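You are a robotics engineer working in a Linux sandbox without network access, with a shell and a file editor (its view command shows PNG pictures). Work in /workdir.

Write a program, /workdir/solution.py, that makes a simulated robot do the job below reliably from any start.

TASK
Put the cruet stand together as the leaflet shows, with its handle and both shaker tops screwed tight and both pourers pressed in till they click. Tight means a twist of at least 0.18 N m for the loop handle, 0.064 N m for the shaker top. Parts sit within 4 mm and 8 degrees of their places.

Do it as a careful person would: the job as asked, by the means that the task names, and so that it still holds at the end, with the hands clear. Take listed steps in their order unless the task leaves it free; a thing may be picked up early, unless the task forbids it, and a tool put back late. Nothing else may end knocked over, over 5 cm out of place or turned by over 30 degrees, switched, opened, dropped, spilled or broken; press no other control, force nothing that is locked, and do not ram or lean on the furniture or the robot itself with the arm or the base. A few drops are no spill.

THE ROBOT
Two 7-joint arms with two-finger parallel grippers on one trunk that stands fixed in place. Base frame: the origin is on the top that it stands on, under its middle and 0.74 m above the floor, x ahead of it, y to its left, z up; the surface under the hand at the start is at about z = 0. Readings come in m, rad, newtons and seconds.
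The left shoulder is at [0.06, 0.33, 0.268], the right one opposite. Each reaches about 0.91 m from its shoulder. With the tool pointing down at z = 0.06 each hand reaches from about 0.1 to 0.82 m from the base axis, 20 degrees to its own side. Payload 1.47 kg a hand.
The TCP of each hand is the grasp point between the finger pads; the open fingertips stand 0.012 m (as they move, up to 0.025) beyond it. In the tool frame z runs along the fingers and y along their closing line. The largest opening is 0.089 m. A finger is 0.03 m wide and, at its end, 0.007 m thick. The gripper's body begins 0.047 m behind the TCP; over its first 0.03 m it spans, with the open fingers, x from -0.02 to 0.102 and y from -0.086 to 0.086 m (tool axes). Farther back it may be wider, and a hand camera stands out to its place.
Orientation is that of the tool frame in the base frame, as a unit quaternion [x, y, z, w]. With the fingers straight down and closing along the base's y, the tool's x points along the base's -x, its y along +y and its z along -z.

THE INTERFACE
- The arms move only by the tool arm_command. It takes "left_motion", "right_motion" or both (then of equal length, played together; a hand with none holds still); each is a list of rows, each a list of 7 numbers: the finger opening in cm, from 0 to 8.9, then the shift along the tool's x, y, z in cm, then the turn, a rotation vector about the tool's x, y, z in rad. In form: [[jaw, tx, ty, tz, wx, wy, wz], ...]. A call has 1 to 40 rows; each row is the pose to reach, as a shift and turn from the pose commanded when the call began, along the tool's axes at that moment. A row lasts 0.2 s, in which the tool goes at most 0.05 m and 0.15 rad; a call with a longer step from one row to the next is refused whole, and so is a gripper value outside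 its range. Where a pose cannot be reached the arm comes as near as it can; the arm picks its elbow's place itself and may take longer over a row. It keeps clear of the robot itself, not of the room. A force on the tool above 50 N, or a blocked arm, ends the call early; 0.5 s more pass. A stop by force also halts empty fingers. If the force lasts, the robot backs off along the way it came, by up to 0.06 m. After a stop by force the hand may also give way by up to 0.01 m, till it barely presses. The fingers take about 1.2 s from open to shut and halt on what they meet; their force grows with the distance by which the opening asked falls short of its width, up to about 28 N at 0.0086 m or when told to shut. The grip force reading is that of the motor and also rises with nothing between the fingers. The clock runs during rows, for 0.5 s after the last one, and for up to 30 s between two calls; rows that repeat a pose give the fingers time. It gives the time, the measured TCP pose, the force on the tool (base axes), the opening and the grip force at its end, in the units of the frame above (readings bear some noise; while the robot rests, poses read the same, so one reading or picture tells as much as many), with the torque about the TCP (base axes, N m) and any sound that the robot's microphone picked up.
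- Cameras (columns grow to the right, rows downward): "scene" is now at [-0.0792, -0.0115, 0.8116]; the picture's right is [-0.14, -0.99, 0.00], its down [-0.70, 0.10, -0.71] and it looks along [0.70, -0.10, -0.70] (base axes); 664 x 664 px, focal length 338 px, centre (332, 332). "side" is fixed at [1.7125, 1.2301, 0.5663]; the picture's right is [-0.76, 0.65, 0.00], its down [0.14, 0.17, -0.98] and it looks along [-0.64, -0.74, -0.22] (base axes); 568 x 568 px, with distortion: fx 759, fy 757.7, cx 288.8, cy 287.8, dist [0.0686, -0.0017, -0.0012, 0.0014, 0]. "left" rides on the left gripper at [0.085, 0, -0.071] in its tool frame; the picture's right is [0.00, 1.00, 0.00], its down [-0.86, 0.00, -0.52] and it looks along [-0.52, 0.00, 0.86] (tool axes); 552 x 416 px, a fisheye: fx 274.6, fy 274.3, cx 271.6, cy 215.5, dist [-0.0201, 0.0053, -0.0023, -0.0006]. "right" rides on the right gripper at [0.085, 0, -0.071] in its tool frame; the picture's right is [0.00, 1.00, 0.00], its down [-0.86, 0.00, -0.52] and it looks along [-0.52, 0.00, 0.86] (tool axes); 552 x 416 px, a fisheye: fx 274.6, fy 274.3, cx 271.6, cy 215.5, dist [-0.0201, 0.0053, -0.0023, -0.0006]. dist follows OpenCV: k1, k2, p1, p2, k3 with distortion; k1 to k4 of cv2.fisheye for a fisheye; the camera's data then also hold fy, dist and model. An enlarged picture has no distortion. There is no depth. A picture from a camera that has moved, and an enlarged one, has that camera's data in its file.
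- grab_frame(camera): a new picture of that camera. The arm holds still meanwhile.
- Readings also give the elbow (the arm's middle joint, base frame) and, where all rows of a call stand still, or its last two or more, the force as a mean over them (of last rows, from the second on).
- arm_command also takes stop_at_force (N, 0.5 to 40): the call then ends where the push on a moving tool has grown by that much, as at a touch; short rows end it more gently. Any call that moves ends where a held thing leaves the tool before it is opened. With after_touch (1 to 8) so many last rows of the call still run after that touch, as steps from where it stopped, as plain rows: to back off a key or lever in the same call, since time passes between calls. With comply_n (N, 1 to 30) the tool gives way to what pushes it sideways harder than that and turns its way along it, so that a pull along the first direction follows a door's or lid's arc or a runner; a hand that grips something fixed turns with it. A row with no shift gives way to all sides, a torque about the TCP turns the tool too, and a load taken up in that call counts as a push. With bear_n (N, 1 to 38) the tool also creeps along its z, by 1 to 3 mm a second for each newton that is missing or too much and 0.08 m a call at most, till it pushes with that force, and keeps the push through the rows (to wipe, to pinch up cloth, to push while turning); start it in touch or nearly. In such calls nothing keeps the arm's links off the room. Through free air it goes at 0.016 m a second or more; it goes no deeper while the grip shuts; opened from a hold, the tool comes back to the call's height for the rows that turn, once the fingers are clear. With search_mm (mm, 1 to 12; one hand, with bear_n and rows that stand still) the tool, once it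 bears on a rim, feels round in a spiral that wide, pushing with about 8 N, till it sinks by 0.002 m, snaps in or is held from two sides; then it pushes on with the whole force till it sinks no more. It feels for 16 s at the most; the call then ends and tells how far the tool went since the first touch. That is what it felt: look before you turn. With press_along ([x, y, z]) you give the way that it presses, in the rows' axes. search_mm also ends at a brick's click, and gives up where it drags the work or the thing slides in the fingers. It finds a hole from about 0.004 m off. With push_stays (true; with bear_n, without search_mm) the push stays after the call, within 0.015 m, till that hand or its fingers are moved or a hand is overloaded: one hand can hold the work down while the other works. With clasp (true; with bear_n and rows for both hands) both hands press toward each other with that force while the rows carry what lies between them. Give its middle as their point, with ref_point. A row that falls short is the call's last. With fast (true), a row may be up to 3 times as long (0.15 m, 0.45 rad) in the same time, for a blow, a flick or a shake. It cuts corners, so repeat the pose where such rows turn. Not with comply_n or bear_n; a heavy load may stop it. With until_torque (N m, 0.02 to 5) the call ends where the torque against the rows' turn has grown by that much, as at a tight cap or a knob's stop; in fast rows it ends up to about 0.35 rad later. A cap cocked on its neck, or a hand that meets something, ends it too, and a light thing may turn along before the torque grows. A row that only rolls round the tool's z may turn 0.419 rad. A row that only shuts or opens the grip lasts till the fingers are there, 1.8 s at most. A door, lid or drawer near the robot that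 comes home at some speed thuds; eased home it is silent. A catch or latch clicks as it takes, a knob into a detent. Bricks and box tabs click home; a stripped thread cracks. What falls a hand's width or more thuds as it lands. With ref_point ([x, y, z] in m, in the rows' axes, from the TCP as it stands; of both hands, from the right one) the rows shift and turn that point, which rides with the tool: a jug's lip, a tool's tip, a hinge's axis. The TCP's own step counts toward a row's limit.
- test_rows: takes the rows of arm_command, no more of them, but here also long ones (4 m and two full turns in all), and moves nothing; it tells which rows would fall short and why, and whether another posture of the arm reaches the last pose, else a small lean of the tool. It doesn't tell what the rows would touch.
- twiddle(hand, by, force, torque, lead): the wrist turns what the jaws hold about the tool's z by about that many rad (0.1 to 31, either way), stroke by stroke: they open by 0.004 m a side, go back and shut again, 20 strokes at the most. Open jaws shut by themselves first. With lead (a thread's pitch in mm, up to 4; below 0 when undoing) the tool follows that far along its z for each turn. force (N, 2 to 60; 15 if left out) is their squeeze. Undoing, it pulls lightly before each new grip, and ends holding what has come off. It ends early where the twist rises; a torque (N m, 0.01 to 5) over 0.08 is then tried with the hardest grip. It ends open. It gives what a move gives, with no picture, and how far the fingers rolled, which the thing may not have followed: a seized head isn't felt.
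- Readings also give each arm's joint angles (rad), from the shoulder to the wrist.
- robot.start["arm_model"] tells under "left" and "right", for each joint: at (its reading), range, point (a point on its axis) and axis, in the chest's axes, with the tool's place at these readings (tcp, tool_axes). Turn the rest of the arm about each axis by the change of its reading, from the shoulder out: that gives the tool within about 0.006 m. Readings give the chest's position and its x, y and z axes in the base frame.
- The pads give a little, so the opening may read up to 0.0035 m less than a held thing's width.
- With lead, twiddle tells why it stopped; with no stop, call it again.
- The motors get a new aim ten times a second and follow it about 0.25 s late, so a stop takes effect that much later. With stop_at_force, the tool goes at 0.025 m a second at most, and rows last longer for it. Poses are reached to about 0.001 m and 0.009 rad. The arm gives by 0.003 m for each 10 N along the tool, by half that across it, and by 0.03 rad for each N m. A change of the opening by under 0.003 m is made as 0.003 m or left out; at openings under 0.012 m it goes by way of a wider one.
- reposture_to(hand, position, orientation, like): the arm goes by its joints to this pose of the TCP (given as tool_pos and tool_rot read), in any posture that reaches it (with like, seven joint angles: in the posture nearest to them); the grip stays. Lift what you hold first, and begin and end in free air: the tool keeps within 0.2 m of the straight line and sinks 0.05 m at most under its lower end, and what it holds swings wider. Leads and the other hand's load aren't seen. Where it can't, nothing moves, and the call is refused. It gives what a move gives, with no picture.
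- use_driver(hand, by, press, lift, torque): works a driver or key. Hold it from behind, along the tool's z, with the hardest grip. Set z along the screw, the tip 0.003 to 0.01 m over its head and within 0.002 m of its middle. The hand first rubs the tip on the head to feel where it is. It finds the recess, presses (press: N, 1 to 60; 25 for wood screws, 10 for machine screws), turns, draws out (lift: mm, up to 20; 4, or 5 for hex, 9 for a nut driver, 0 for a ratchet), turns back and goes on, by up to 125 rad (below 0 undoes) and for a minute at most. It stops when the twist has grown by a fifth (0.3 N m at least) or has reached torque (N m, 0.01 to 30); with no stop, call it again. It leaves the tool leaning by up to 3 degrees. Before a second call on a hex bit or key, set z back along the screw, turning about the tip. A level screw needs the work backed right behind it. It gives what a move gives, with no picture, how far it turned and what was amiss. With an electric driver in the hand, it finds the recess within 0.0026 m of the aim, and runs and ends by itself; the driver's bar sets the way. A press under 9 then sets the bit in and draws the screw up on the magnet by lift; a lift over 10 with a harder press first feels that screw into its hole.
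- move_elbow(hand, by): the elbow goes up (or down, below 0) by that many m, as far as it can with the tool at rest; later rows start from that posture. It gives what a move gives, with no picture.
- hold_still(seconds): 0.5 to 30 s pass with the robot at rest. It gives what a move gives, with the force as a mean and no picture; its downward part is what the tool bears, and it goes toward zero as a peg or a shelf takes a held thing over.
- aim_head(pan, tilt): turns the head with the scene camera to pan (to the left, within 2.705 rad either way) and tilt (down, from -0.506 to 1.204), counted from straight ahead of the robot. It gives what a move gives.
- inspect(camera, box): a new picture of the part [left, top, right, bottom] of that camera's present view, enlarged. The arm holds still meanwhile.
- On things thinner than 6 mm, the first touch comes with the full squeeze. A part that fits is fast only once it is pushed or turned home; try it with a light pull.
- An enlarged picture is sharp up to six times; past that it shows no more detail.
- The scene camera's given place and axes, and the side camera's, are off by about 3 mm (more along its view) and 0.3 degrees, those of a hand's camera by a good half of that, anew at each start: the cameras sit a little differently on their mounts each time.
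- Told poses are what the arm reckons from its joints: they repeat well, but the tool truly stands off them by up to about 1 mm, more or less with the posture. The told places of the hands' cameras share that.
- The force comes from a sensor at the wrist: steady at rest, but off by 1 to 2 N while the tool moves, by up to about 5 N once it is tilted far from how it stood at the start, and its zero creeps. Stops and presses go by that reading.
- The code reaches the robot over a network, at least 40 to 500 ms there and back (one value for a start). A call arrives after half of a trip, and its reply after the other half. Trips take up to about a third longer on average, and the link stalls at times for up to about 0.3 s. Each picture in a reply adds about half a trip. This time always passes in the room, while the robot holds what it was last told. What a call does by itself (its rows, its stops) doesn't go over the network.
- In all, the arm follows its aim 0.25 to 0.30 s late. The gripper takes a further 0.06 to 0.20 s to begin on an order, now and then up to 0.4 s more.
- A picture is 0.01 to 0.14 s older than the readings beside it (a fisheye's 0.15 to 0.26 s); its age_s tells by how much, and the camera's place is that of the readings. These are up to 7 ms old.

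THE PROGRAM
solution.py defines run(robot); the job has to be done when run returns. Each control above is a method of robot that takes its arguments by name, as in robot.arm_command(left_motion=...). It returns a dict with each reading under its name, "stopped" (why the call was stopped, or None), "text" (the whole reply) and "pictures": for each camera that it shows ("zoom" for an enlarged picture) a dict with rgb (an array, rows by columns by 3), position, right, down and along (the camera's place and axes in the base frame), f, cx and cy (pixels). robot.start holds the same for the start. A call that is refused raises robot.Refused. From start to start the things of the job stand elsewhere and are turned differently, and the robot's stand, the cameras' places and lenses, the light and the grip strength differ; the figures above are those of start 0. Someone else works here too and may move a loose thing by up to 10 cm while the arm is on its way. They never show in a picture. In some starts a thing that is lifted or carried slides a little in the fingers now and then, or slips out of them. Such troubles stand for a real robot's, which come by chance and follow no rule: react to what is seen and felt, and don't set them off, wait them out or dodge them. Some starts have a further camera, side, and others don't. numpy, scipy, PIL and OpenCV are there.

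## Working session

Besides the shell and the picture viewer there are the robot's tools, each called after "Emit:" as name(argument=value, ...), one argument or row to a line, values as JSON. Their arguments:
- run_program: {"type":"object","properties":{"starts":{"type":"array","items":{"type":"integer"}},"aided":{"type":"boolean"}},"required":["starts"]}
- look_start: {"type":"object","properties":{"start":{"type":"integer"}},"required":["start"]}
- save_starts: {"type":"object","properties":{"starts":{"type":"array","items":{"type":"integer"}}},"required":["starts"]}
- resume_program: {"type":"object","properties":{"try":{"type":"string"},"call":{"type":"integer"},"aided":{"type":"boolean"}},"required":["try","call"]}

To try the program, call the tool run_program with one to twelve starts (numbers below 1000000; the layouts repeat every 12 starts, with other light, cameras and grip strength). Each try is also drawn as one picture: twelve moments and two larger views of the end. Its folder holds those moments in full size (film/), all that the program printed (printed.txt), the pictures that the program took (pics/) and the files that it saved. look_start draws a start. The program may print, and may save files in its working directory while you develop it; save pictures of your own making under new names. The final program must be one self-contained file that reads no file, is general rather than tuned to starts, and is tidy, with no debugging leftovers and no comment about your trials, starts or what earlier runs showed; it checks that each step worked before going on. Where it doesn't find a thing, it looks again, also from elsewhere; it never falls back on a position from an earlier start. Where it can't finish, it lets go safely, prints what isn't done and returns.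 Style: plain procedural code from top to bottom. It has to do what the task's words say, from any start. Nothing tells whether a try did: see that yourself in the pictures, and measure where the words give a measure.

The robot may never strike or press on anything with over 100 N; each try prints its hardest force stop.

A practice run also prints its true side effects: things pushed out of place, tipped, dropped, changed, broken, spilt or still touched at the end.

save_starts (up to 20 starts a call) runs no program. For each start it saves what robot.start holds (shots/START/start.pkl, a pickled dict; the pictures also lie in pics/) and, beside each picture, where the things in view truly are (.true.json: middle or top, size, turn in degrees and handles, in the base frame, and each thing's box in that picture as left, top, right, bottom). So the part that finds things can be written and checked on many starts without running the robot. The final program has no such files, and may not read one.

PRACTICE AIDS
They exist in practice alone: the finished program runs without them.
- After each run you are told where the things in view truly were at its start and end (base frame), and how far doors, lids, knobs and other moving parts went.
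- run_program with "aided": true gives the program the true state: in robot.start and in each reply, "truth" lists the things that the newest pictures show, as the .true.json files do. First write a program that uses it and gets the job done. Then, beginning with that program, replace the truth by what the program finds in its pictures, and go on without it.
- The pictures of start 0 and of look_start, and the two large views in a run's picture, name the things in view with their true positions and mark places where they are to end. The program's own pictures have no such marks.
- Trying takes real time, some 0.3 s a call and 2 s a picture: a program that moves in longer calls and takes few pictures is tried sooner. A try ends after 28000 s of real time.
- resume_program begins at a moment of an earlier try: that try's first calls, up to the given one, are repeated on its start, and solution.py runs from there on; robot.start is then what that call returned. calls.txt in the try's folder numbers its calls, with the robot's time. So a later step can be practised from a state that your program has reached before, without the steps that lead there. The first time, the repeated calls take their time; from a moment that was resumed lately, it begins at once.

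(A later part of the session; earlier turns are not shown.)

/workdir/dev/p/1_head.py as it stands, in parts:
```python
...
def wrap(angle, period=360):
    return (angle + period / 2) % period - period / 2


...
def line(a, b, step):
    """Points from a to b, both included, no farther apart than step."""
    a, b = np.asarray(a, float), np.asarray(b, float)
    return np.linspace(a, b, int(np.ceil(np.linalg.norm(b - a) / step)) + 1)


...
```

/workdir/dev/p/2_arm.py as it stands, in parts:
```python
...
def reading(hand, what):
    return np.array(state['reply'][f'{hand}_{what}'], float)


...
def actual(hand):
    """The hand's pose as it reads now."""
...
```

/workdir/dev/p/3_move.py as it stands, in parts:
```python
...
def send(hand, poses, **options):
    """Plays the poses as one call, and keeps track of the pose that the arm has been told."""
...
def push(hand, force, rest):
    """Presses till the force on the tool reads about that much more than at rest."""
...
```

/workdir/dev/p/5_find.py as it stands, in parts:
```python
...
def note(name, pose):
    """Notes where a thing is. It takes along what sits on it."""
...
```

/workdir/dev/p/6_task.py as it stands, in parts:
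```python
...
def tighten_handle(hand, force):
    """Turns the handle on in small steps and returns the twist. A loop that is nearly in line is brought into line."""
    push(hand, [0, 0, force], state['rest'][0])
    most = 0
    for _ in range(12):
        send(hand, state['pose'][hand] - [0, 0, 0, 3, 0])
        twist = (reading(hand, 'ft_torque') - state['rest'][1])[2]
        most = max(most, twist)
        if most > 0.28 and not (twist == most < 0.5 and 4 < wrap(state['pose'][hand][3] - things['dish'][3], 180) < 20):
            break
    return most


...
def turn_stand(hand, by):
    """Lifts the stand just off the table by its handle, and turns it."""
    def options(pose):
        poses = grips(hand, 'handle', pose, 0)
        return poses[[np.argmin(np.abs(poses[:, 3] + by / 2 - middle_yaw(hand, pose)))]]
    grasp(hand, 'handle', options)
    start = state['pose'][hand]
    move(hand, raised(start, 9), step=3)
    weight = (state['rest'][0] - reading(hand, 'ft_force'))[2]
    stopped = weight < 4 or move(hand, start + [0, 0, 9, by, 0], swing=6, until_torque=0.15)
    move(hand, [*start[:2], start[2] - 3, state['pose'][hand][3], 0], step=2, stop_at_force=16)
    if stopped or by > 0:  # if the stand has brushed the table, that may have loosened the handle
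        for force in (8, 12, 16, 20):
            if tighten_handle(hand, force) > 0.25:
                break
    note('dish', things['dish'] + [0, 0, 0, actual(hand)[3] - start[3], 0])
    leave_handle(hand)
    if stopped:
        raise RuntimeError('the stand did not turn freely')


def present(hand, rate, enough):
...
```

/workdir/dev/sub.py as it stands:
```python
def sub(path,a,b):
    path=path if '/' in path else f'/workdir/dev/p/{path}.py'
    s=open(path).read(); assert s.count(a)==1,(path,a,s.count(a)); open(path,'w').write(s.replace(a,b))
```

```bash
cd /workdir && cat > /tmp/e.py <<'EOF'
exec(open('/workdir/dev/sub.py').read())
sub('6_task', '''    """Turns the handle on in small steps and returns the twist. A loop that is nearly in line is brought into line."""
    push(hand, [0, 0, force], state['rest'][0])
    most = 0
    for _ in range(12):
        send(hand, state['pose'][hand] - [0, 0, 0, 3, 0])
        twist = (reading(hand, 'ft_torque') - state['rest'][1])[2]
        most = max(most, twist)
        if most > 0.28 and not (twist == most < 0.5 and 4 < wrap(state['pose'][hand][3] - things['dish'][3], 180) < 20):
            break
    return most
''', '''    """Turns the handle on a degree at a time and returns the twist. A loop that is nearly in line is brought into line."""
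    push(hand, [0, 0, force], state['rest'][0])
    most = 0
    for _ in range(32):
        send(hand, state['pose'][hand] - [0, 0, 0, 1, 0])
        most = max(most, (reading(hand, 'ft_torque') - state['rest'][1])[2])
        if most > (0.56 if 3 < wrap(state['pose'][hand][3] - things['dish'][3], 180) < 20 else 0.28):
            break
    return most
''')
sub('6_task', '''    if stopped or by > 0:  # if the stand has brushed the table, that may have loosened the handle
        for force in (8, 12, 16, 20):
            if tighten_handle(hand, force) > 0.25:
                break
    note('dish', things['dish'] + [0, 0, 0, actual(hand)[3] - start[3], 0])
''', '''    note('dish', things['dish'] + [0, 0, 0, actual(hand)[3] - start[3], 0])
    if stopped or by > 0:  # if the stand has brushed the table, that may have loosened the handle
        for force in (8, 12, 16, 20):
            if tighten_handle(hand, force) > 0.25:
                break
''')
EOF
python3 /tmp/e.py; cat dev/p/3_move.py; cat dev/p/9_exp.py; cat dev/p/8_dev.py
```

```text
# ---------------------------------------------------------------- moves

def send(hand, poses, **options):
    """Plays the poses as one call, and keeps track of the pose that the arm has been told."""
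    poses = np.atleast_2d(poses)
    place, axes = state['aim'][hand]
    turns = Rotation.from_matrix(axes.T @ tool_axes(poses)).as_rotvec()
    rows = np.hstack([np.full((len(poses), 1), state['jaw'][hand] / 10), (poses[:, :3] - place) @ axes / 10, turns])
    stopped = call('arm_command', **{f'{hand}_motion': rows.tolist()}, **options)['stopped']
    state['pose'][hand] = poses[-1]
    state['aim'][hand] = poses[-1, :3], tool_axes(poses[-1])
    if stopped:
        state['pose'][hand] = poses[len(poses) // 2]
        state['pose'][hand] = actual(hand)
        state['aim'][hand] = measured(hand)
    if state['held'][hand] and state['jaw'][hand] == 0 and width(hand) < 1:
        name = state['held'][hand]['name']
        state['fallen'] = {name: state['pose'][hand][:2]}
        raise RuntimeError(f'the {name} has slipped out of the fingers')
    return stopped


def move(hand, goal, step=35, swing=8, **options):
    """Goes to the goal, or along a list of them, by at most step mm and swing degrees a row.

    Returns why it stopped, if it did.
    """
    corners = np.vstack([state['pose'][hand], goal])
    spans = np.diff(corners, axis=0)
    rows = np.maximum(np.linalg.norm(spans[:, :3], axis=1) / step, np.linalg.norm(spans[:, 3:], axis=1) / swing)
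    rows = np.cumsum(np.append(0, rows + 1e-9))
    ticks = np.linspace(0, rows[-1], int(np.ceil(rows[-1])) + 1)[1:]
    poses = np.column_stack([np.interp(ticks, rows, column) for column in corners.T])
    while len(poses):
        count = min(39, 1 + np.argmax(np.append(np.abs(poses[1:, 3] - state['pose'][hand][3]) > 185, True)))
        stopped = send(hand, np.vstack([poses[:count], poses[count - 1]]), **options)
        if stopped:
            return stopped
        poses = poses[count:]
    return None


def glide(hand, goal, step=35, swing=8):
    """A move through free air. Where the hand ends tells how far off the told pose has crept."""
    stopped = move(hand, goal, step, swing)
    place, axes = measured(hand)
    aim_place, aim_axes = state['aim'][hand]
    off = np.linalg.norm(place - aim_place)
    share = 1 if off > 1.5 else 0.3
    twist = Rotation.from_matrix(axes @ aim_axes.T).as_rotvec()
    state['aim'][hand] = aim_place + share * (place - aim_place), Rotation.from_rotvec(share * twist).as_matrix() @ aim_axes
    if stopped or off > 25:
        state['pose'][hand] = actual(hand)
        raise RuntimeError(f'the {hand} hand did not get where it should: {stopped or "it fell short"}')
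    if off > 1.5:
        move(hand, state['pose'][hand])


def set_jaws(hand, opening):
    """Opens or shuts the fingers; returns the opening that they reach."""
    state['jaw'][hand] = opening
    call('arm_command', **{f'{hand}_motion': [[opening / 10, 0, 0, 0, 0, 0, 0]] * 2})
    return width(hand)


def push(hand, force, rest):
    """Presses till the force on the tool reads about that much more than at rest."""
    for _ in range(5):
        lack = force - (reading(hand, 'ft_force') - rest)
        if abs(lack[2]) < 1.2 and np.abs(lack[:2]).max() < 2:
            break
        move(hand, state['pose'][hand] - [*np.clip(lack * [0.25, 0.25, 0.65], -9, 9), 0, 0], step=4)


def routes(hand, start, goal):
    """Level ways from start to goal: straight or bent, with the hand turning early, late or all along."""
    t = np.linspace(0, 1, 48)[:, None]
    early, late = np.minimum(2 * t, 1), np.maximum(2 * t - 1, 0)
    across = np.cross([0, 0, 1], goal[:3] - start[:3])[:2] / max(np.linalg.norm(goal[:2] - start[:2]), 1)
    half = (start[:2] + goal[:2]) / 2
    hub = (shoulder(hand) - 480 * heading(middle_yaw(hand, half)))[:2]
    ways = []
    for bend in [half + side * across for side in (0, 50, -50, 110, -110)] + [hub]:
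        for share in (t, early, late, np.clip(3 * t - 1, 0, 1)):
            way = start + share * (goal - start)
            way[:, :2] = start[:2] + early * (bend - start[:2]) + late * (goal[:2] - bend)
            ways.append(way)
            if not state['held'][hand] or start[4] * goal[4] < -100:
                ways.append(np.hstack([way[:, :4], start[4] * np.maximum(1 - 3 * t, 0) + goal[4] * np.maximum(3 * t - 2, 0)]))
    return np.array(ways)


def clear_heights(hand, ways):
    """How high the hand has to be along each way, for itself and its load to pass over everything."""
    held = state['held'][hand]
    other = HANDS[hand == 'left']
    points = np.vstack([obstacles(held and held['name']), placed(circle(60, 500), [*state['pose'][other][:3], 0, 0])])
    corner, cell = np.array([-200, -1100]), 4
    heights = np.full((350, 550), DISH_FLOOR, np.float32)
    np.maximum.at(heights, tuple(((points[:, :2] - corner) // cell).astype(int).T), points[:, 2])
    heights = cv2.dilate(heights, cv2.getStructuringElement(cv2.MORPH_ELLIPSE, (7, 7)))
    body = np.vstack([hand_skin(hand_boxes(max(state['jaw'][hand], width(hand))), 20), load(hand)[::3]])
    margin = SLIDE[held['name']] + 3 if held else 18
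    needs = []
    for way in ways:
        swept = body @ tool_axes(way).transpose(0, 2, 1)
        cells = np.clip((swept[..., :2] + way[:, None, :2] - corner) // cell, 0, np.array(heights.shape) - 1).astype(int)
        needs.append((heights[cells[..., 0], cells[..., 1]] - swept[..., 2]).max(1) + margin)
    return np.array(needs)


def plan_way(hand, goal):
    """The lowest way to the goal that clears everything, and by how much the arm fails on it."""
    start = actual(hand)
    ways = routes(hand, start, goal)
    lengths = np.linalg.norm(np.diff(ways[..., :2], axis=1), axis=2).sum(1)
    # A load is carried low. Each way is also tried high up, where the wrist is bent more and does not flip.
    levels = np.append(np.minimum(0 if state['held'][hand] else 170, lengths), np.full(len(ways), 250))
    ways, needs, lengths = [np.concatenate([rows, rows]) for rows in (ways, clear_heights(hand, ways), lengths)]
    count = ways.shape[1]
    needs[:, count // 4:-count // 4] = np.maximum(needs[:, count // 4:-count // 4], levels[:, None])
    needs[:, 0], needs[:, -1] = np.maximum(needs[:, 0], start[2]), np.maximum(needs[:, -1], goal[2])
    ramps = np.maximum(np.abs(np.arange(count)[:, None] - np.arange(count)) - 1, 0) * 12
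    needs = (needs[:, None] - ramps).max(2)
    ways[..., 2] = np.minimum(np.maximum.accumulate(needs, 1), np.maximum.accumulate(needs[:, ::-1], 1)[:, ::-1])
    ways = np.concatenate([np.linspace(start, ways[:, 0], 4, axis=1), ways, np.linspace(ways[:, -1], goal, 4, axis=1)], 1)
    joints = [np.tile(reading(hand, 'joint angles'), (len(ways), 1))]
    faults = np.zeros(len(ways))
    for poses in ways.transpose(1, 0, 2):
        angles, short = follow(hand, joints[-1], poses, 2)
        faults = np.max([faults, short - 2, 50 * (np.abs(angles - joints[-1]).max(1) - 0.6)], 0)
        joints.append(angles)
    joints = np.array(joints)
    gaps = arm_room(hand, joints.reshape(-1, 7)).reshape(joints.shape[:2])
    faults = np.maximum(faults, np.minimum(gaps[0], 0) - gaps.min(0))
    strain = 60 * np.maximum(0.9 - joints[..., 3].min(0), 0) + 3 * np.maximum(12 - gaps.min(0), 0)
    strain += 60 * np.maximum(np.abs(joints[-1, :, 2]) - 0.4, 0) + 800 * np.maximum(0.3 - joints[..., 5].min(0), 0)
    best = np.argmin(ways[..., 2].mean(1) + lengths / 10 + strain + 50 * faults)
    return ways[best], faults[best]


def set_elbow(hand, goal):
    """Lifts the hand and sets the arm's posture anew, if that has wandered or would do badly on the way to the goal."""
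    pose = raised(state['pose'][hand], max(0, 260 - state['pose'][hand][2]))
    swivels = np.arange(0, 1.3, 0.3)
    starts, good = postures(hand, np.tile(pose, (len(swivels), 1)), swivels)
    joints = np.vstack([reading(hand, 'joint angles'), starts])
    wandered, flipped = np.abs(joints[0] - joints[1])[[2, 4]] > [0.3, 1.5]
    gaps = 12
    for passed in line(pose, goal, 15):
        joints, short = follow(hand, joints, np.tile(passed, (len(joints), 1)), 3)
        gaps = np.minimum(gaps, np.minimum(arm_room(hand, joints), 12) - np.minimum(short, 30))
    keep = 8 if state['held'][hand] else 2 - 5 * wandered - 50 * flipped
    choice = np.argmax(gaps + [keep, *np.where(good, -swivels, -np.inf)])
    if choice:
        glide(hand, pose)
        reply = call('reposture_to', hand=hand, position=(pose[:3] / 1000).tolist(), like=starts[choice - 1].tolist(),
                     orientation=Rotation.from_matrix(tool_axes(pose)).as_quat().tolist())
        state['aim'][hand] = measured(hand) if reply['stopped'] else (pose[:3], tool_axes(pose))


def travel(hand, goal):
    """Takes the hand over everything to the goal."""
    goal = np.asarray(goal, float)
    if np.abs(goal - state['pose'][hand]).max() < 12:
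        return glide(hand, goal)
    set_elbow(hand, goal)
    way, fault = plan_way(hand, goal)
    if fault > 6:
        state['failed'].append(goal)
        raise RuntimeError(f'the {hand} hand has no way to where it should go')
    if not state['held'][hand]:
        return glide(hand, way, 45)
    before = width(hand)
    glide(hand, way[3], 10)  # the arm cuts corners, and a load has to be up before it goes sideways
    if width(hand) < before - 2:
        raise RuntimeError(f'the {state["held"][hand]["name"]} has slipped down in the fingers')
    glide(hand, way[3:], 25)


def station(hand, y):
    """A pose high over the table, from which the hand's camera looks down on it."""
    side = 1 if hand == 'left' else -1
    return np.array([470, y * side, 340, 180 * side, 15.0])


def park(hand):
    if np.abs(state['pose'][hand] - station(hand, 480)).max() > 5:
        travel(hand, station(hand, 480))


def use(hand):
    """Gets the other hand out of the way."""
    park(HANDS[hand == 'left'])

# ---- practice: blocked turns of the stand
_move=move
def move(hand,goal,*a,**k):
    if sys._getframe(1).f_code.co_name=='turn_stand' and 'until_torque' in k and DEV.get('block'):
        DEV['block']=False; half=(state['pose'][hand]+goal)/2; _move(hand,half,*a,**k); _move(hand,raised(half,-9.5),step=3); goal=raised(goal,-9.5)
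    return _move(hand,goal,*a,**k)
def blocked(by):
    if DEV.get('done',{}).get(len(DEV.setdefault('seq',[]))): return
    n=len(DEV['seq']); DEV.setdefault('done',{})[n]=True; DEV['block']=True
    try: turn_stand(hand_at_stand(),by)
    except RuntimeError as e: print('blocked:',e)
    DEV['seq'].append(by); look(hand_at_stand(),'handle')
STEPS[5:]=[('b',blocked,40),STEPS[5],STEPS[6],STEPS[7],('b',blocked,40),('b',blocked,-40),('b',blocked,60)]


# ---- development logger
import sys, re, pickle, time, traceback
NAMES={'cruet stand dish':'dish','ring carrier':'carrier','oil cruet':'oil','vinegar cruet':'vinegar','salt shaker':'salt','pepper shaker':'pepper','toothpick holder':'holder','loop handle':'handle','pourer':'pourer','shaker top':'top'}
DEV=dict(n=0,calls=0,truth=[],pic=None,views=[])
def LOG(*a):
    with open('log.txt','a') as f: print(*a,file=f)
def R1(p): return np.round(np.array(p,float),1).tolist()
def true_poses(truth):
    out=[]
    for t in truth:
        n=NAMES.get(t['name'])
        if not n: continue
        c=np.array(t['centre'])*1000; L=t['size'][2]*1000
        p=np.array([*(c-turn(t['yaw'],t['tilt'])@[0,0,L/2]),t['yaw'],t['tilt']])
        if t['tilt']<10: p=np.array([c[0],c[1],t['foot_top_z'][0]*1000,t['yaw'],t['tilt']])
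        if n=='handle' and t['tilt']<10: p[3]+=90
        if n=='carrier': p[:3]+=turn(t['yaw'],0)@[0,8.55,0]
        out.append((n,p,c))
    return out
def versus(name,pose,truth):
    k=name.split()[0]; lying=pose[4]>45; half={'pourer':27,'top':9,'salt':30.5,'pepper':30.5,'holder':34,'handle':48,'oil':55,'vinegar':55}.get(k,0)
    c=pose[:3]+turn(pose[3],pose[4])[:,2]*half*lying
    cand=[((c-(cc if lying else p[:3])),p) for n,p,cc in true_poses(truth) if n==k]
    if not cand: return ''
    d,p=min(cand,key=lambda a:np.linalg.norm(a[0])); return f'ERR {R1(d)} true yaw {p[3]:.0f} tilt {p[4]:.0f}'
def pack(pic): return {k:(cv2.imencode('.png',v)[1] if k=='rgb' else v) for k,v in pic.items()}
def stash(tag,**more):
    DEV['n']+=1
    pickle.dump(dict(things={k:v.copy() for k,v in things.items()},fitted=list(fitted),state={k:v for k,v in state.items() if k not in('robot','reply')},
        reply={k:v for k,v in state['reply'].items() if k!='pictures'},calls=DEV['calls'],**more),open(f'{tag}{DEV["n"]:03d}.pkl','wb'))
    return DEV['n']
_call=call
def call(control,**args):
    r=_call(control,**args); DEV['calls']+=1
    if control=='inspect':
        DEV['truth']=r.get('truth',[]); DEV['pic']=r['pictures']['zoom']; DEV['views']=DEV['views'][-23:]+[dict(pic=DEV['pic'],truth=DEV['truth'],hand=args['camera'])]
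    if control in('arm_command','reposture_to'):
        h=args.get('hand') or ('left' if 'left_motion' in args else 'right')
        extra=[l for l in r['text'].split('\n') if not re.match(r'(time|left|right|chest|head|truth)',l)]
        extra=[re.sub(r'; the commanded pose.*','',e).replace('the force on the tool changed by as much as was asked','TOUCH').replace('the torque grew by the amount asked','TORQUE') for e in extra]
        f=sys._getframe(1); names=[]
        while f and len(names)<3:
            if f.f_code.co_name not in('send','move','glide'): names.append(f.f_code.co_name)
            f=f.f_back
        p=actual(h); p[3]=wrap(p[3])
        LOG(f"#{DEV['calls']} {r['time']:.0f} {'<'.join(names[:2])} {h[0]} {R1(p)} F{r[h+'_ft_force']} T{r[h+'_ft_torque'][2]} w{r[h+'_gripper_width']*1000:.1f}",np.round(r[h+'_joint angles'],2).tolist(),*[e[:400] for e in extra])
    return r
_locate=locate
def locate(view,name,pose,cover):
    pose,rate=_locate(view,name,pose,cover)
    n=stash('k',pic=pack(DEV['pic']),name=name,truth=DEV['truth'],eye=view['eye'],axes=view['axes'],found=(pose,rate),cover=cover.astype(np.float16))
    LOG(f'   LOOK k{n:03d} {name} {R1(pose)} rate {rate:.2f} moved {np.linalg.norm(pose[:2]-things[name][:2]):.1f}',versus(name,pose,DEV['truth']))
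    return pose,rate
_check_hold=check_hold
def check_hold(hand):
    held=state['held'][hand]; before=held['foot'].copy(); _check_hold(hand); view=DEV['view']; pose,rate=DEV['climb']; name=held['name']; tcp,tool=measured(hand)
    n=stash('k',pic=pack(DEV['pic']),name=name,truth=DEV['truth'],eye=view['eye'],axes=view['axes'],found=(pose,rate),cover=fingers(hand).astype(np.float16))
    LOG(f'   INHAND k{n:03d} {name} shift',R1((pose[:3]-tcp-tool@before)@turn(actual(hand)[3],0)),f'rate {rate:.2f}',versus(name,pose,DEV['truth']))
_climb=climb
def climb(*a,**k):
    DEV['climb']=_climb(*a,**k); return DEV['climb']
_photo=photo
def photo(hand,place,size):
    view=_photo(hand,place,size); DEV['views'][-1].update(eye=view['eye'],axes=view['axes']); DEV['view']=view; return view
_identify=identify
def identify(views):
    t=time.process_time(); n=stash('s',views=[dict(v,pic=pack(v['pic'])) for v in DEV['views']]); missing=_identify(views)
    truth=[t_ for v in DEV['views'] for t_ in v['truth']]
    LOG(f'   SURVEY s{n:03d} missing {missing} {time.process_time()-t:.0f} s')
    for k,p in things.items(): LOG('      ',k,R1(p),versus(k,p,truth))
    return missing
_search=search
def search(views,name):
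    pose,rate=_search(views,name); LOG(f'      search {name} {rate:.2f}'); return pose,rate
_best=best
def best(hand,poses,opening,points):
    p,g=_best(hand,poses,opening,points)
    if sys._getframe(1).f_code.co_name=='grasp': LOG('   GRASP',hand,R1(p),'gap',round(g,1),'opening',opening)
    return p,g
_lower=lower
def lower(hand,goal,clear,force=5):
    s=_lower(hand,goal,clear,force); LOG('   LOWER short',round(s,1),'aside',R1((actual(hand)-goal)[:3]@turn(goal[3],0))[:2]); return s
_feel=feel_for_seat
def feel_for_seat(hand,goal,sunk,force):
    c=DEV['calls']; _feel(hand,goal,sunk,force)
    if DEV['calls']>c: LOG('   FEEL calls',DEV['calls']-c,R1((actual(hand)-goal)[:3]@turn(goal[3],0)))
_attempt=attempt
def attempt(step,*args):
    n=stash('a'); LOG(f'== STEP {step.__name__} {args} a{n:03d} after call {DEV["calls"]}'); ok=_attempt(step,*args)
    if step.__name__=='calibrate': LOG('   CAL',R1(state['lens'][args[0]]['eye']))
    return ok
_print=print
def print(*a,**k):
    _print(*a,**k)
    if 'file' not in k: LOG('!!',*a)
```

```bash
cd /workdir && cat dev/p/4_see.py dev/p/5_find.py
```

```text
# ---------------------------------------------------------------- outlines and how well a picture shows them

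def rim(radius, z, front, back=None, x=0.0, y=0.0):
    """A round edge. It shows where the face `front` is turned to the eye, and the face `back` away from it.

    A face is given by its normal: 0 outward, 90 up, 180 inward. An edge is a set of rows, each with a point,
    the edge's direction, an offset across the line of sight, and two normals that must face the eye.
    """
    out = circle(radius, 0, step=2 + radius / 10) / radius
    normals = [out * np.cos(a) + [0, 0, np.sin(a)] for a in np.radians([front, front if back is None else back + 180])]
    return np.hstack([out * radius + [x, y, z], np.cross([0, 0, 1], out), 0 * out[:, :1], *normals])


def ridge(a, b, normal=(0, 0, 1), offset=0.0, step=3):
    """A straight edge from a to b."""
    points, along = line(a, b, step), np.subtract(b, a) / np.linalg.norm(np.subtract(b, a))
    return np.array([[*p, *along, offset, *normal, *normal] for p in (points[1:] + points[:-1]) / 2])


def ridges(corners, step=3):
    return np.vstack([ridge(a, b, step=step) for a, b in zip(corners, corners[1:])])


def flanks(radius, a, b):
    """The two outlines of a round bar from a to b; a and b may be plain heights on the axis."""
    a, b = [p if np.ndim(p) else (0, 0, p) for p in (a, b)]
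    return np.vstack([ridge(a, b, (0, 0, 0), side * radius) for side in (1, -1)])


LOOP = heading(np.arange(-150, 151, 10))[:, ::-1] * 20.5 + [0, 0, 71.5]
EDGES = {
    'dish': [rim(82.6, 12, 90), rim(79.6, 12, 90), rim(77.7, 6, 180)],
    'carrier': [ridges(frame((8.9, 8.9), 66.4), 2), ridges(frame((4.5, 4.5), 66.4), 2)] + [
        rim(r - inward, z, face, None, x, y) for x, y, r in RINGS.values()
        for inward, z, face in ((0, 33, 90), (2.4, 33, 90), (0, 24.8, 0), (2.3, 24.8, 180))],
    'handle': [flanks(4, a, b) for a, b in zip(LOOP, LOOP[1:])] + [flanks(7.9, 16, 46)] * 2,
    'cruet': [flanks(21, 2, 66), rim(20.5, 0, 0), rim(21, 22.3, 0), rim(21.2, 60.5, 0), rim(20.8, 68.7, 180, 90),
              rim(14.9, 76.3, 90), rim(10.5, 96, 90), rim(10.5, 110, 90), flanks(10.4, 97, 109), flanks(7, 97, 109)],
    'shaker': [flanks(16.1, 2, 48), rim(15.2, 0, 0), rim(16.1, 12.6, 0), rim(16.1, 49.8, 0), rim(16.1, 49.6, 90, 0),
               rim(14.1, 47.4, 90), rim(12, 50.2, 90), rim(12.1, 60.2, 90), flanks(12, 51, 60)],
    'holder': [flanks(13.9, 0, 52), rim(13.8, 0, 0), rim(14, 52, 0), rim(14, 52, 90, 0), rim(13.8, 0, -90, 0)],
    'top': [flanks(16, 0, 13), rim(16, 0, 0), rim(16, 13.5, 0), rim(16, 13.5, 70, 0), rim(16, 0, -70, 0), rim(13, 0, -70, 70)],
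    'pourer': [flanks(6.7, 0, 11), flanks(11.9, 12, 23), flanks(3.2, 28, 37), flanks(2.7, 37, 45), flanks(2.1, 45, 54),
               rim(6.3, 0, 0), rim(6.3, 0, -90, 0), rim(11.8, 12, 0), rim(11.8, 12, -90, 0), rim(11.8, 23.4, 0),
               rim(11.8, 23.4, 75, 0)],
    'socket': [rim(11.5, 12, 90), rim(7.5, 12, 90), rim(11.5, 0, 0)],
    'tray': [ridges(frame(TRAY_HALF, TRAY_RIM), 12)],
    'leaflet': [ridges([(97, -210, 0), (97, 210, 0), (-53, 210, 265), (-53, -210, 265), (97, -210, 0)], 12),
                ridges([(60, -210, 0), (-96, -210, 0), (-96, 210, 0), (60, 210, 0)], 12)],
}
# Where the coloured things show their colour, and that colour as logarithms of red/green, green/blue and brightness.
PAINT = {
    'cruet': [rim(21, 30, 0), rim(21, 42, 0), rim(9, 74, 90)], 'shaker': [rim(16, 20, 0), rim(16, 27, 0)],
    'holder': [rim(6, 68, 90), rim(11, 58, 0), rim(11, 64, 0)], 'top': [rim(8, 17, 90), rim(8, 0, -90), rim(16, 7, 0)],
    'pourer': [rim(12, 18, 0), rim(7, 6, 0), rim(9, 25, 90)], 'socket': [rim(9.5, 12, 90)],
    'tray': [ridges(frame(TRAY_HALF - 20, TRAY_FLOOR), 40)], 'cloth': [ridge((-1, 0, 20), (1, 0, 20))],
}
COLOUR = {'oil': (0.12, 0.9, 4.55), 'vinegar': (0.66, -0.07, 4.3), 'salt': (0, 0.03, 4.95), 'pepper': (0.06, 0.15, 3.65),
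          'holder': (0.13, 0.25, 4.25), 'top': (0, 0.01, 4.75), 'pourer': (-0.03, 0.01, 4),
          'tray': (-0.28, 0.16, 4.5), 'socket': (-0.33, 0.16, 4.45)}


def edges(name):
    """A thing's edges. Once the carrier sits on the dish, the dish is known by both."""
    model = np.vstack(EDGES[shape(name)])
    if name == 'dish' and fitted:
        model = np.vstack([model, edges('carrier') + DISH_FLOOR * np.eye(13)[2]])
    return model


def project(view, points):
    """Columns and rows of the points in the picture."""
    seen = (points - view['eye']) @ view['axes']
    depth = np.maximum(seen[..., 2], 1)
    return view['f'] * seen[..., 0] / depth + view['cx'], view['f'] * seen[..., 1] / depth + view['cy']


def prepare(picture, gains=1):
    """A picture with its camera in mm, and its edges as thin lines that carry their doubled direction."""
    tone = cv2.GaussianBlur(np.sqrt(picture['rgb'].astype(np.float32) + 8), (0, 0), 1.0)
    gx, gy = cv2.Sobel(tone, -1, 1, 0), cv2.Sobel(tone, -1, 0, 1)
    strength = gx ** 2 + gy ** 2
    channel = strength.argmax(2)[..., None]
    dx, dy = [(1000 * np.take_along_axis(g, channel, 2)[..., 0]).astype(np.int16) for g in (gx, gy)]
    thin = cv2.Canny(dx, dy, 0, 0, L2gradient=True) > 0
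    strength = strength.sum(2)
    weight = thin / (strength + 25 * np.percentile(strength, 30) + 0.5)
    lines = np.dstack([(gx ** 2 - gy ** 2).sum(2), 2 * (gx * gy).sum(2)]) * weight[..., None]
    rgb = (picture['rgb'] + BLACK) * gains - BLACK
    rgb = np.clip(np.where(picture['rgb'] > 250, rgb.max(2, keepdims=True), rgb), 0, 255).astype(np.uint8)
    return dict(rgb=cv2.GaussianBlur(rgb, (0, 0), 1.0), lines=lines.astype(np.float32), blur=0,
                eye=1000 * np.array(picture['position']), axes=camera_axes(picture),
                f=picture['f'], cx=picture['cx'], cy=picture['cy'])


def photo(hand, place, size):
    """An enlarged picture from the hand's camera of what lies within size of the place.

    The camera is reckoned from the tool, so that its error is the same when a part is taken and when it is set.
    """
    lens = state['lens'][hand]
    tcp, tool = measured(hand)
    ray = ((place - tcp) @ tool - lens['eye']) @ lens['axes']
    aside = np.linalg.norm(ray[:2]) + 1e-6
    half = min(lens['size'].min() // 2, int(lens['f'] * np.arctan(size / np.linalg.norm(ray))))
    centre = np.clip(lens['centre'] + lens['f'] * np.arctan2(aside, ray[2]) * ray[:2] / aside, half, lens['size'] - half)
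    box = [int(edge) for edge in (*(centre - half), *(centre + half))]
    view = prepare(call('inspect', camera=hand, box=box)['pictures']['zoom'], lens['gains'])
    view.update(eye=tcp + tool @ lens['eye'], axes=tool @ lens['axes'])
    return view


def sample(image, columns, rows):
    return cv2.remap(image, columns.astype(np.float32), rows.astype(np.float32), cv2.INTER_LINEAR)


def outline(view, model, poses):
    """For each pose and edge point: its column and row, its doubled direction, and how much it shows."""
    spin = turn(poses[:, 3], poses[:, 4])
    to_camera = (view['axes'].T @ spin).astype(np.float32)
    point, along, front, back = [
        np.moveaxis((to_camera.reshape(-1, 3) @ model[:, i:i + 3].T.astype(np.float32)).reshape(len(poses), 3, -1), 1, 0)
        for i in (0, 3, 7, 10)]
    ray = point + ((poses[:, :3] - view['eye']) @ view['axes']).T[..., None].astype(np.float32)
    shows = ((ray * front).sum(0) <= 0) & ((ray * back).sum(0) <= 0)
    radius = model[:, 6].astype(np.float32)
    if radius.any():
        near = ray - along * (ray * along).sum(0)
        apart = np.maximum((near ** 2).sum(0), 1)
        shows &= apart > radius ** 2
        ray += (np.cross(along, near, axis=0) * np.sqrt(np.abs(apart - radius ** 2)) - near * radius) * (radius / apart)
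    x, y = ray[:2] / np.maximum(ray[2], 1)
    dx, dy = along[0] - x * along[2], along[1] - y * along[2]
    length = np.sqrt(dx ** 2 + dy ** 2) + 1e-6
    columns, rows = view['f'] * x + view['cx'], view['f'] * y + view['cy']
    shows &= (np.minimum(columns, rows) > 0) & (columns < view['rgb'].shape[1] - 1) & (rows < view['rgb'].shape[0] - 1)
    return columns, rows, np.stack([dy ** 2 - dx ** 2, -2 * dx * dy], -1) / length[..., None] ** 2, shows * length


def match(views, model, poses, slack):
    """For each pose, the share of the outline that the pictures show to within about slack mm."""
    found, total, shown = np.zeros((3, len(poses)))
    middles = poses[:, :3] + turn(poses[:, 3], poses[:, 4]) @ model[:, :3].mean(0)
    reach = np.ptp(model[:, :3], axis=0).max() / 2
    for view in views:
        distance = np.linalg.norm(middles - view['eye'], axis=1)
        half = np.array(view['rgb'].shape[1::-1])[:, None] / 2
        inside = np.flatnonzero((np.abs(project(view, middles) - half) < half + reach * view['f'] / distance).all(0))
        if not len(inside):
            continue
        blur = 1.4 ** max(0, round(np.log(slack * view['f'] / distance[inside].mean()) / np.log(1.4)))
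        if blur != view['blur']:
            view.update(blur=blur, blurred=cv2.GaussianBlur(view['lines'], (0, 0), blur) * 2.5 * blur)
        for part in np.array_split(inside, 1 + len(inside) * len(model) // 50000):
            columns, rows, direction, weight = outline(view, model, poses[part])
            fit = np.minimum(np.einsum('nmi,nmi->nm', sample(view['blurred'], columns, rows), direction), 1)
            found[part] += (fit * weight).sum(1) / distance[part] ** 4
            total[part] += weight.sum(1) / distance[part] ** 4
            shown[part] += weight.sum(1)
    return found / (total + 1e-20) * np.minimum(1, shown / (0.22 * len(model)))


def colours(views, name, poses):
    """The mean colour that the pictures show where the thing would show its own."""
    found, total = np.zeros((len(poses), 3)), np.full((len(poses), 1), 1e-3)
    paint = np.vstack(PAINT[shape(name)])
    spin = turn(poses[:, 3], poses[:, 4]).transpose(0, 2, 1)
    for view in views:
        ray = view['eye'] - poses[:, None, :3] - paint[:, :3] @ spin
        columns, rows, _, shows = outline(view, paint, poses)
        weight = (shows > 0) * ((ray * (paint[:, 7:10] @ spin)).sum(-1) / (ray ** 2).sum(-1) * 400) ** 2
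        found += (np.log(sample(view['rgb'], columns, rows) + 8.0) * weight[..., None]).sum(1)
        total += weight.sum(1, keepdims=True)
    return found / total @ np.array([[1, 0, 1 / 3], [-1, 1, 1 / 3], [0, -1, 1 / 3]])


def nearest(view, points):
    """A picture of how far from the eye the body with these points is; infinite where it is not."""
    depths = (points - view['eye']) @ view['axes'][:, 2]
    spots = np.column_stack([*np.clip(project(view, points), -999, 9999), depths])[depths > 20]
    picture = np.full(view['rgb'].shape[:2], 1e6, np.float32)
    for column, row, depth in spots[np.argsort(-spots[:, 2])]:
        cv2.circle(picture, (int(column), int(row)), int(4 * view['f'] / depth + 0.5), depth, -1)
    return picture


def in_sight(view, model, pose, cover):
    """The edges at this pose that the body with the points `cover` does not hide."""
    columns, rows, _, _ = outline(view, model, pose[None])
    depths = (placed(model[:, :3], pose) - view['eye']) @ view['axes'][:, 2]
    shown = sample(nearest(view, cover), columns, rows)[0] > depths - 5
    return model[shown] if shown.mean() > 0.15 else model


def climb(rate, pose, moves, size, least=0.05):
    """The pose near this one that rates best. It tries mixes of the moves, in ever smaller sizes."""
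    mixes = grid(*[[0, -1, 1]] * len(moves)) @ np.array(moves, float)
    for _ in range(60):
        rates = rate(pose + size * mixes, max(size, 0.35))
        pose = pose + size * mixes[np.argmax(rates)]
        if np.argmax(rates) == 0:
            size /= 2
            if size < least:
                break
    return pose, rates.max()


# ---------------------------------------------------------------- finding things

# The ways in which a thing can rest, as (height of its foot, tilt); the usual way comes first.
RESTS = {'cruet': [(0, 0), (21, 90)], 'shaker': [(0, 0), (16, 90)], 'holder': [(0, 0), (14, 90)],
         'top': [(0, 0), (16, 90), (18, 180)], 'pourer': [(12, 90), (0, 0)], 'handle': [(0, 0), (10.5, 93)]}
# The ways in which a fallen thing may lean on others, as (height of its lowest point, tilt).
LEANS = np.vstack([grid([0, 9], [30, 45, 60, 75, 105, 120, 135]), grid([33], [75, 90, 105])])
MIDDLE = {'cruet': 40, 'shaker': 28, 'holder': 28, 'handle': 48, 'top': 9, 'pourer': 18}
# The things to look for. The plainest come first, and then no longer mislead the search for the others.
SOUGHT = ('dish', 'carrier', 'oil', 'vinegar', 'pepper', 'salt', 'socket 1', 'socket 2', 'socket 3',
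          'handle', 'top 1', 'top 2', 'holder', 'pourer 1', 'pourer 2')
TRAYS = ('tray 1', 'tray 2')


def middle(name, poses):
    poses = np.asarray(poses)
    return poses[..., :3] + MIDDLE.get(shape(name), 10) * turn(poses[..., 3], poses[..., 4])[..., 2]


def is_round(name, tilt):
    """Whether the thing looks the same at any yaw."""
    turns = shape(name) in ('carrier', 'handle', 'tray', 'leaflet') or name == 'dish' and fitted
    return not turns and not 5 < tilt < 175


def doubt(name):
    """Notes that the thing may not be where it was seen."""
    state['doubts'].append((name, middle(name, things[name])))


def doubts(name, poses):
    """By how much these poses of the thing are marked down for earlier doubts."""
    near = [np.linalg.norm(middle(name, poses) - place, axis=-1) < 15 for doubted, place in state['doubts'] if doubted == name]
    return 0.12 * sum(near)


def rating(views, name, poses, slack):
    """How well the pictures show the thing at each pose, by its outline and its colour."""
    rates = match(views, edges(name), poses, slack)
    if name.split()[0] in COLOUR:
        gap = np.linalg.norm((colours(views, name, poses) - COLOUR[name.split()[0]]) / [0.15, 0.3, 0.5], axis=1)
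        rates -= (0.4 if shape(name) in ('tray', 'shaker') else 0.12) * np.clip(gap - 1.2, 0, 3)
    if name == 'handle':  # it stands in a socket on a tray, and hardly anywhere else
        rates -= 0.1 * ((floor(poses) != TRAY_FLOOR) & (poses[:, 4] < 5))
    return rates


def leans(name, pose):
    """Whether a thing that does not stand lies across something."""
    if not 5 < pose[4] < 175:
        return False
    points = obstacles(name)
    axis = placed(line((0, 0, 0), (0, 0, skin(name)[:, 2].max()), 3), pose)
    return cKDTree(points[points[:, 2] > 10, :2]).query(axis[:, :2])[0].min() < 6


def refine(views, name, model, pose, size, slack):
    """The best pose near this one, resting in the same way, and how well its outline shows."""
    moves = [[1, 0, 0, 0, 0], [0, 1, 0, 0, 0]]
    if not is_round(name, pose[4]):
        by = 0.4 if shape(name) in ('tray', 'leaflet') else 1.5
        moves.append([*np.cross(middle(name, pose) - pose[:3], [0, 0, np.radians(by)]), by, 0])
    if leans(name, pose):
        moves.append([*(-MIDDLE[shape(name)] * np.radians(3) * turn(*pose[3:])[:, 0]), 0, 3])
    elif 5 < pose[4] < 175:
        height, tilt = min(RESTS[shape(name)], key=lambda rest: abs(rest[1] - 90))
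        pose = np.array([*pose[:2], floor(middle(name, pose)) + height, pose[3], tilt])
    return climb(lambda poses, step: match(views, model, poses, max(step, slack)), pose, moves, size, slack / 4)


def scan(views, name, poses, step):
    """The best pose near any of these, which lie about step apart, and its rating."""
    model = edges(name)
    for thin, keep in ((len(model) // 24 | 1, max(3000, len(poses) // 30)), (len(model) // 70 | 1, 1500)):
        rates = [match(views, model[::thin], part, step * 0.6) for part in np.array_split(poses, 1 + len(poses) // 80000)]
        poses = poses[np.argsort(-np.concatenate(rates))[:keep]]
    rates = rating(views, name, poses, step * 0.6)
    found = []
    for _ in range(8):
        best = poses[np.argmax(rates)]
        found.append(refine(views, name, model, best, step / 2, step / 4)[0])
        rates[(np.linalg.norm(poses[:, :3] - best[:3], axis=1) < 2.5 * step) & (np.abs(wrap(poses[:, 3] - best[3])) < 25)] = -1
    rates = rating(views, name, np.array(found), step / 4) - doubts(name, np.array(found))
    return found[np.argmax(rates)], rates.max()


def search_among(views, name, places, rests, step, favour):
    """The best pose of the thing at any of these places, resting in any of these ways, and its rating plus the favour."""
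    yaws = np.arange(0, 180, 4) if shape(name) == 'tray' else np.arange(0, 360, 12)
    poses = np.vstack([grid([0], [0], [height], [0] if is_round(name, tilt) else yaws, [tilt]) for height, tilt in rests])
    poses[:, :2] -= middle(name, poses)[:, :2]
    pose, rate = scan(views, name, (places[:, None] + poses).reshape(-1, 5), step) if len(places) else (None, 0)
    return pose, rate + favour


def search(views, name):
    """Searches for the thing in each way that it can rest: round where it was last, then on the whole table."""
    step = {'tray': 12, 'dish': 6, 'carrier': 5}.get(shape(name), 4)
    places = grid(np.arange(340, 770, step), np.arange(-680, 720, step), [0], [0], [0])
    trays = np.array([pose for other, pose in things.items() if shape(other) == 'tray' and other != name])
    if shape(name) == 'tray' and len(trays):
        places = places[np.linalg.norm(places[:, :2] - trays[0, :2], axis=1) > 200]
    elif len(trays):
        places = places[places[:, 0] < trays[:, 0].max() + 190]
        places[:, 2] = floor(places) * (name != 'dish')
    if len(state['cloth']):
        places = places[cKDTree(state['cloth'][:, :2]).query(places[:, :2])[0] > 5]
    rests, found = RESTS.get(shape(name), [(0, 0)]), []
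    if name in things and shape(name) in RESTS:
        near = places[np.linalg.norm(places[:, :2] - state['fallen'].get(name, things[name][:2]), axis=1) < 130]
        beside = near[cKDTree(obstacles(name)[:, :2]).query(near[:, :2])[0] < 25]
        leaning = [(base - (skin(name) @ turn(0, tilt)[2]).min(), tilt) for base, tilt in LEANS]
        found = [search_among(views, name, near, [rest], step, 0.12) for rest in rests]
        found.append(search_among(views, name, beside, leaning, step, 0.09))
    enough = 0.6 if found else 0.5
    for rest in rests:
        if not any(rate > enough for _, rate in found):
            found.append(search_among(views, name, places, [rest], step, 0 if rest == rests[0] else -0.05))
    return max(found, key=lambda item: item[1])


def note(name, pose):
    """Notes where a thing is. It takes along what sits on it."""
    old = things.get(name, pose)
    by = pose[3] - old[3]
    for part in things.keys() & PARTS:
        offset = things[part][:3] - old[:3]
        if offset[2] > 3 and np.linalg.norm(offset[:2]) < (75 if name == 'dish' else 8):
            things[part] = np.array([*placed(offset, [*pose[:3], by, 0]), things[part][3] + by, things[part][4]])
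    things[name] = pose


def blank(views, points):
    """Wipes out the edges near these points, which a thing that has been found accounts for."""
    for view in views:
        view['lines'][nearest(view, points) < 1e5] = view['blur'] = 0


def blank_long_lines(views):
    """Wipes out straight edges that are longer than any part has, such as those of the trays and the table."""
    detector = cv2.createLineSegmentDetector(cv2.LSD_REFINE_NONE, 0.5)
    for view in views:
        for channel in cv2.split(np.uint8(15 * np.sqrt(view['rgb'] + 8.0))):
            found = detector.detect(channel)[0]
            for a, b in [] if found is None else found.reshape(-1, 2, 2).round().astype(int):
                if np.linalg.norm(b - a) > len(channel) / 3:
                    cv2.line(view['lines'], a.tolist(), b.tolist(), (0, 0), 5)
        view['blur'] = 0


def find_cloth(views):
    """Points over a heap of red cloth, which is taken to rise steeply from its edge."""
    xs, ys = np.arange(250, 800, 6), np.arange(-800, 1000, 6)
    places = grid(xs, ys, [0], [0], [0])
    colour = cv2.GaussianBlur(colours(views, 'cloth', places).reshape(len(xs), len(ys), 3), (0, 0), 1.5)
    red = ((colour[..., 0] > 0.31) & (colour[..., 1] < 0.28)).astype(np.uint8)
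    red = cv2.morphologyEx(red, cv2.MORPH_OPEN, cv2.getStructuringElement(cv2.MORPH_ELLIPSE, (13, 13)))
    places[:, 2] = np.minimum(7 * cv2.distanceTransform(red, cv2.DIST_L2, 3).ravel(), 140)
    return places[places[:, 2] > 0, :3]


def find_leaflet():
    """The leaflet stands next to the arms; the head's camera looks down on it."""
    call('aim_head', pan=0, tilt=1.2)
    rows, columns = state['robot'].start['pictures']['scene']['rgb'].shape[:2]
    box = [columns // 5, rows // 5, columns * 4 // 5, rows * 4 // 5]
    view = prepare(call('inspect', camera='scene', box=box)['pictures']['zoom'])
    poses = grid(np.arange(100, 320, 8), np.arange(-400, 400, 8), [0], np.arange(-20, 21, 2), [0])
    pose, rate = scan([view], 'leaflet', poses, 8)
    if rate > 0.3:
        things['leaflet'] = pose


def account_for(views, name, pose):
    note(name, pose)
    for part in [name] + fitted * (name == 'dish'):
        if part not in TRAYS:
            blank(views, placed(skin(part), things[part]))


def check_or_search(views, names):
    """Checks that each of these things is where it was, and searches for the others. Returns the missing ones."""
    unknown, missing = [], []
    for name in names:
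        known = name in things and name not in (state['loose'], *state['fallen']) and not doubts(name, things[name])
        pose, rate = refine(views, name, edges(name), things[name], 2, 1) if known else (None, 0)
        account_for(views, name, pose) if rate > 0.4 else unknown.append(name)
    for name in unknown:
        pose, rate = search(views, name)
        if name == state['loose']:  # these pictures do not tell a part in its seat from that seat
            seat = things[name] if seated(name) else seat_pose(name)
            pose, rate = max((pose, rate), (seat, max(0.31, 0.6 - doubts(name, seat))), key=lambda item: item[1])
        account_for(views, name, pose) if rate > 0.3 else missing.append(name)
    return missing


def identify(views):
    """Finds everything in these pictures. Returns the missing parts."""
    state['cloth'] = find_cloth(views)
    if len(state['cloth']):
        blank(views, state['cloth'] * [1, 1, 0])
    check_or_search(views, TRAYS)
    blank_long_lines(views)
    names = [name for name in SOUGHT if name not in fitted and (name != 'socket 3' or name in things)]
    return [name for name in check_or_search(views, names) if name in PARTS]


def fingers(hand):
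    """Points on the hand's fingers, in the base frame."""
    tcp, tool = measured(hand)
    return hand_skin(hand_boxes(width(hand) + 4)[:2], 6) @ tool.T + tcp


def survey():
    """Looks down on the table with both hands. What is not found is looked for again from elsewhere."""
    if 'leaflet' not in things:
        find_leaflet()
    for shift in ([0, 0, 0, 0, 0], [50, 40, -30, 0, 0], [-30, -40, 0, 0, 10]):
        views = []
        for hand in HANDS:
            use(hand)
            for y in (100, 290, 480):
                travel(hand, station(hand, y) + shift)
                for x, aside in grid([455, 620], [-120, 120]):
                    views.append(photo(hand, np.array([x, state['pose'][hand][1] + aside, 0]), 135))
                    blank(views[-1:], fingers(hand))
        missing = identify(views)
        if not missing:
            return
    raise RuntimeError(f'the {missing[0]} is nowhere to be seen')


def locate(view, name, pose, cover):
    """The pose of a thing in a close picture, near the given one, and its rating."""
    model = in_sight(view, edges(name), pose, cover)
    shifts = np.arange(-8, 9, 2)
    poses = pose + grid(shifts, shifts, [0], [0] if is_round(name, pose[4]) else np.arange(-12, 13, 3), [0])
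    rates = match([view], model, poses, 1.2) - 0.015 * seated(name) * np.linalg.norm(poses[:, :2] - pose[:2], axis=1)
    return refine([view], name, model, poses[np.argmax(rates)], 1, 0.4)


def look(hand, name):
    """Finds a thing exactly, in a close picture of where it should be. Returns the picture, and whether it is beyond doubt."""
    view = photo(hand, middle(name, things[name]), 110 if name in ('dish', 'carrier') else 68)
    tcp, tool = measured(hand)
    held = state['held'][hand]
    others = obstacles(name, held and held['name'], name == 'dish' and 'carrier')
    cover = np.vstack([others, fingers(hand), load(hand) @ tool.T + tcp])
    pose, rate = locate(view, name, things[name], cover)
    if shape(name) == 'top' and is_round(name, pose[4]) and not seated(name):
        flipped = np.array([*placed(np.array([0, 0, 18]), pose), pose[3], 180 - pose[4]])
        flipped, better = locate(view, name, flipped, cover)
        if better > max(rate + 0.1, 0.4):
            things[name] = flipped
            raise RuntimeError(f'the {name} lies the other way up')
    if rate < 0.3:
        doubt(name)
        raise RuntimeError(f'the {name} is not where it should be')
    note(name, pose)
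    if rate > 0.45:
        state['doubts'] = [(other, place) for other, place in state['doubts']
                           if other != name or np.linalg.norm(place - middle(name, pose)) > 15]
    return view, rate > 0.45


def calibrate(hand):
    """Looks at the dish from three sides. The part of its place that turns with the hand is the camera's error."""
    use(hand)
    terms, places = [], []
    for yaw in middle_yaw(hand, things['dish']) + np.array([-110, 0, 110]):
        travel(hand, [*things['dish'][:2], 150, yaw, 0])
        views = [look(hand, 'dish')[0]]
        pose, _ = climb(lambda poses, step: match(views, edges('dish'), poses, step), things['dish'], np.eye(5)[:3], 2)
        places += list(pose[:3])
        terms += list(np.hstack([np.eye(3)[:, :2], -measured(hand)[1]]))
    fit = np.linalg.lstsq(terms, places, rcond=None)[0]
    if np.abs(terms @ fit - places).max() > 1.5:
        raise RuntimeError('the dish has moved between the pictures')
    state['lens'][hand]['eye'] += fit[2:]
    things['dish'][:2] = fit[:2]
```

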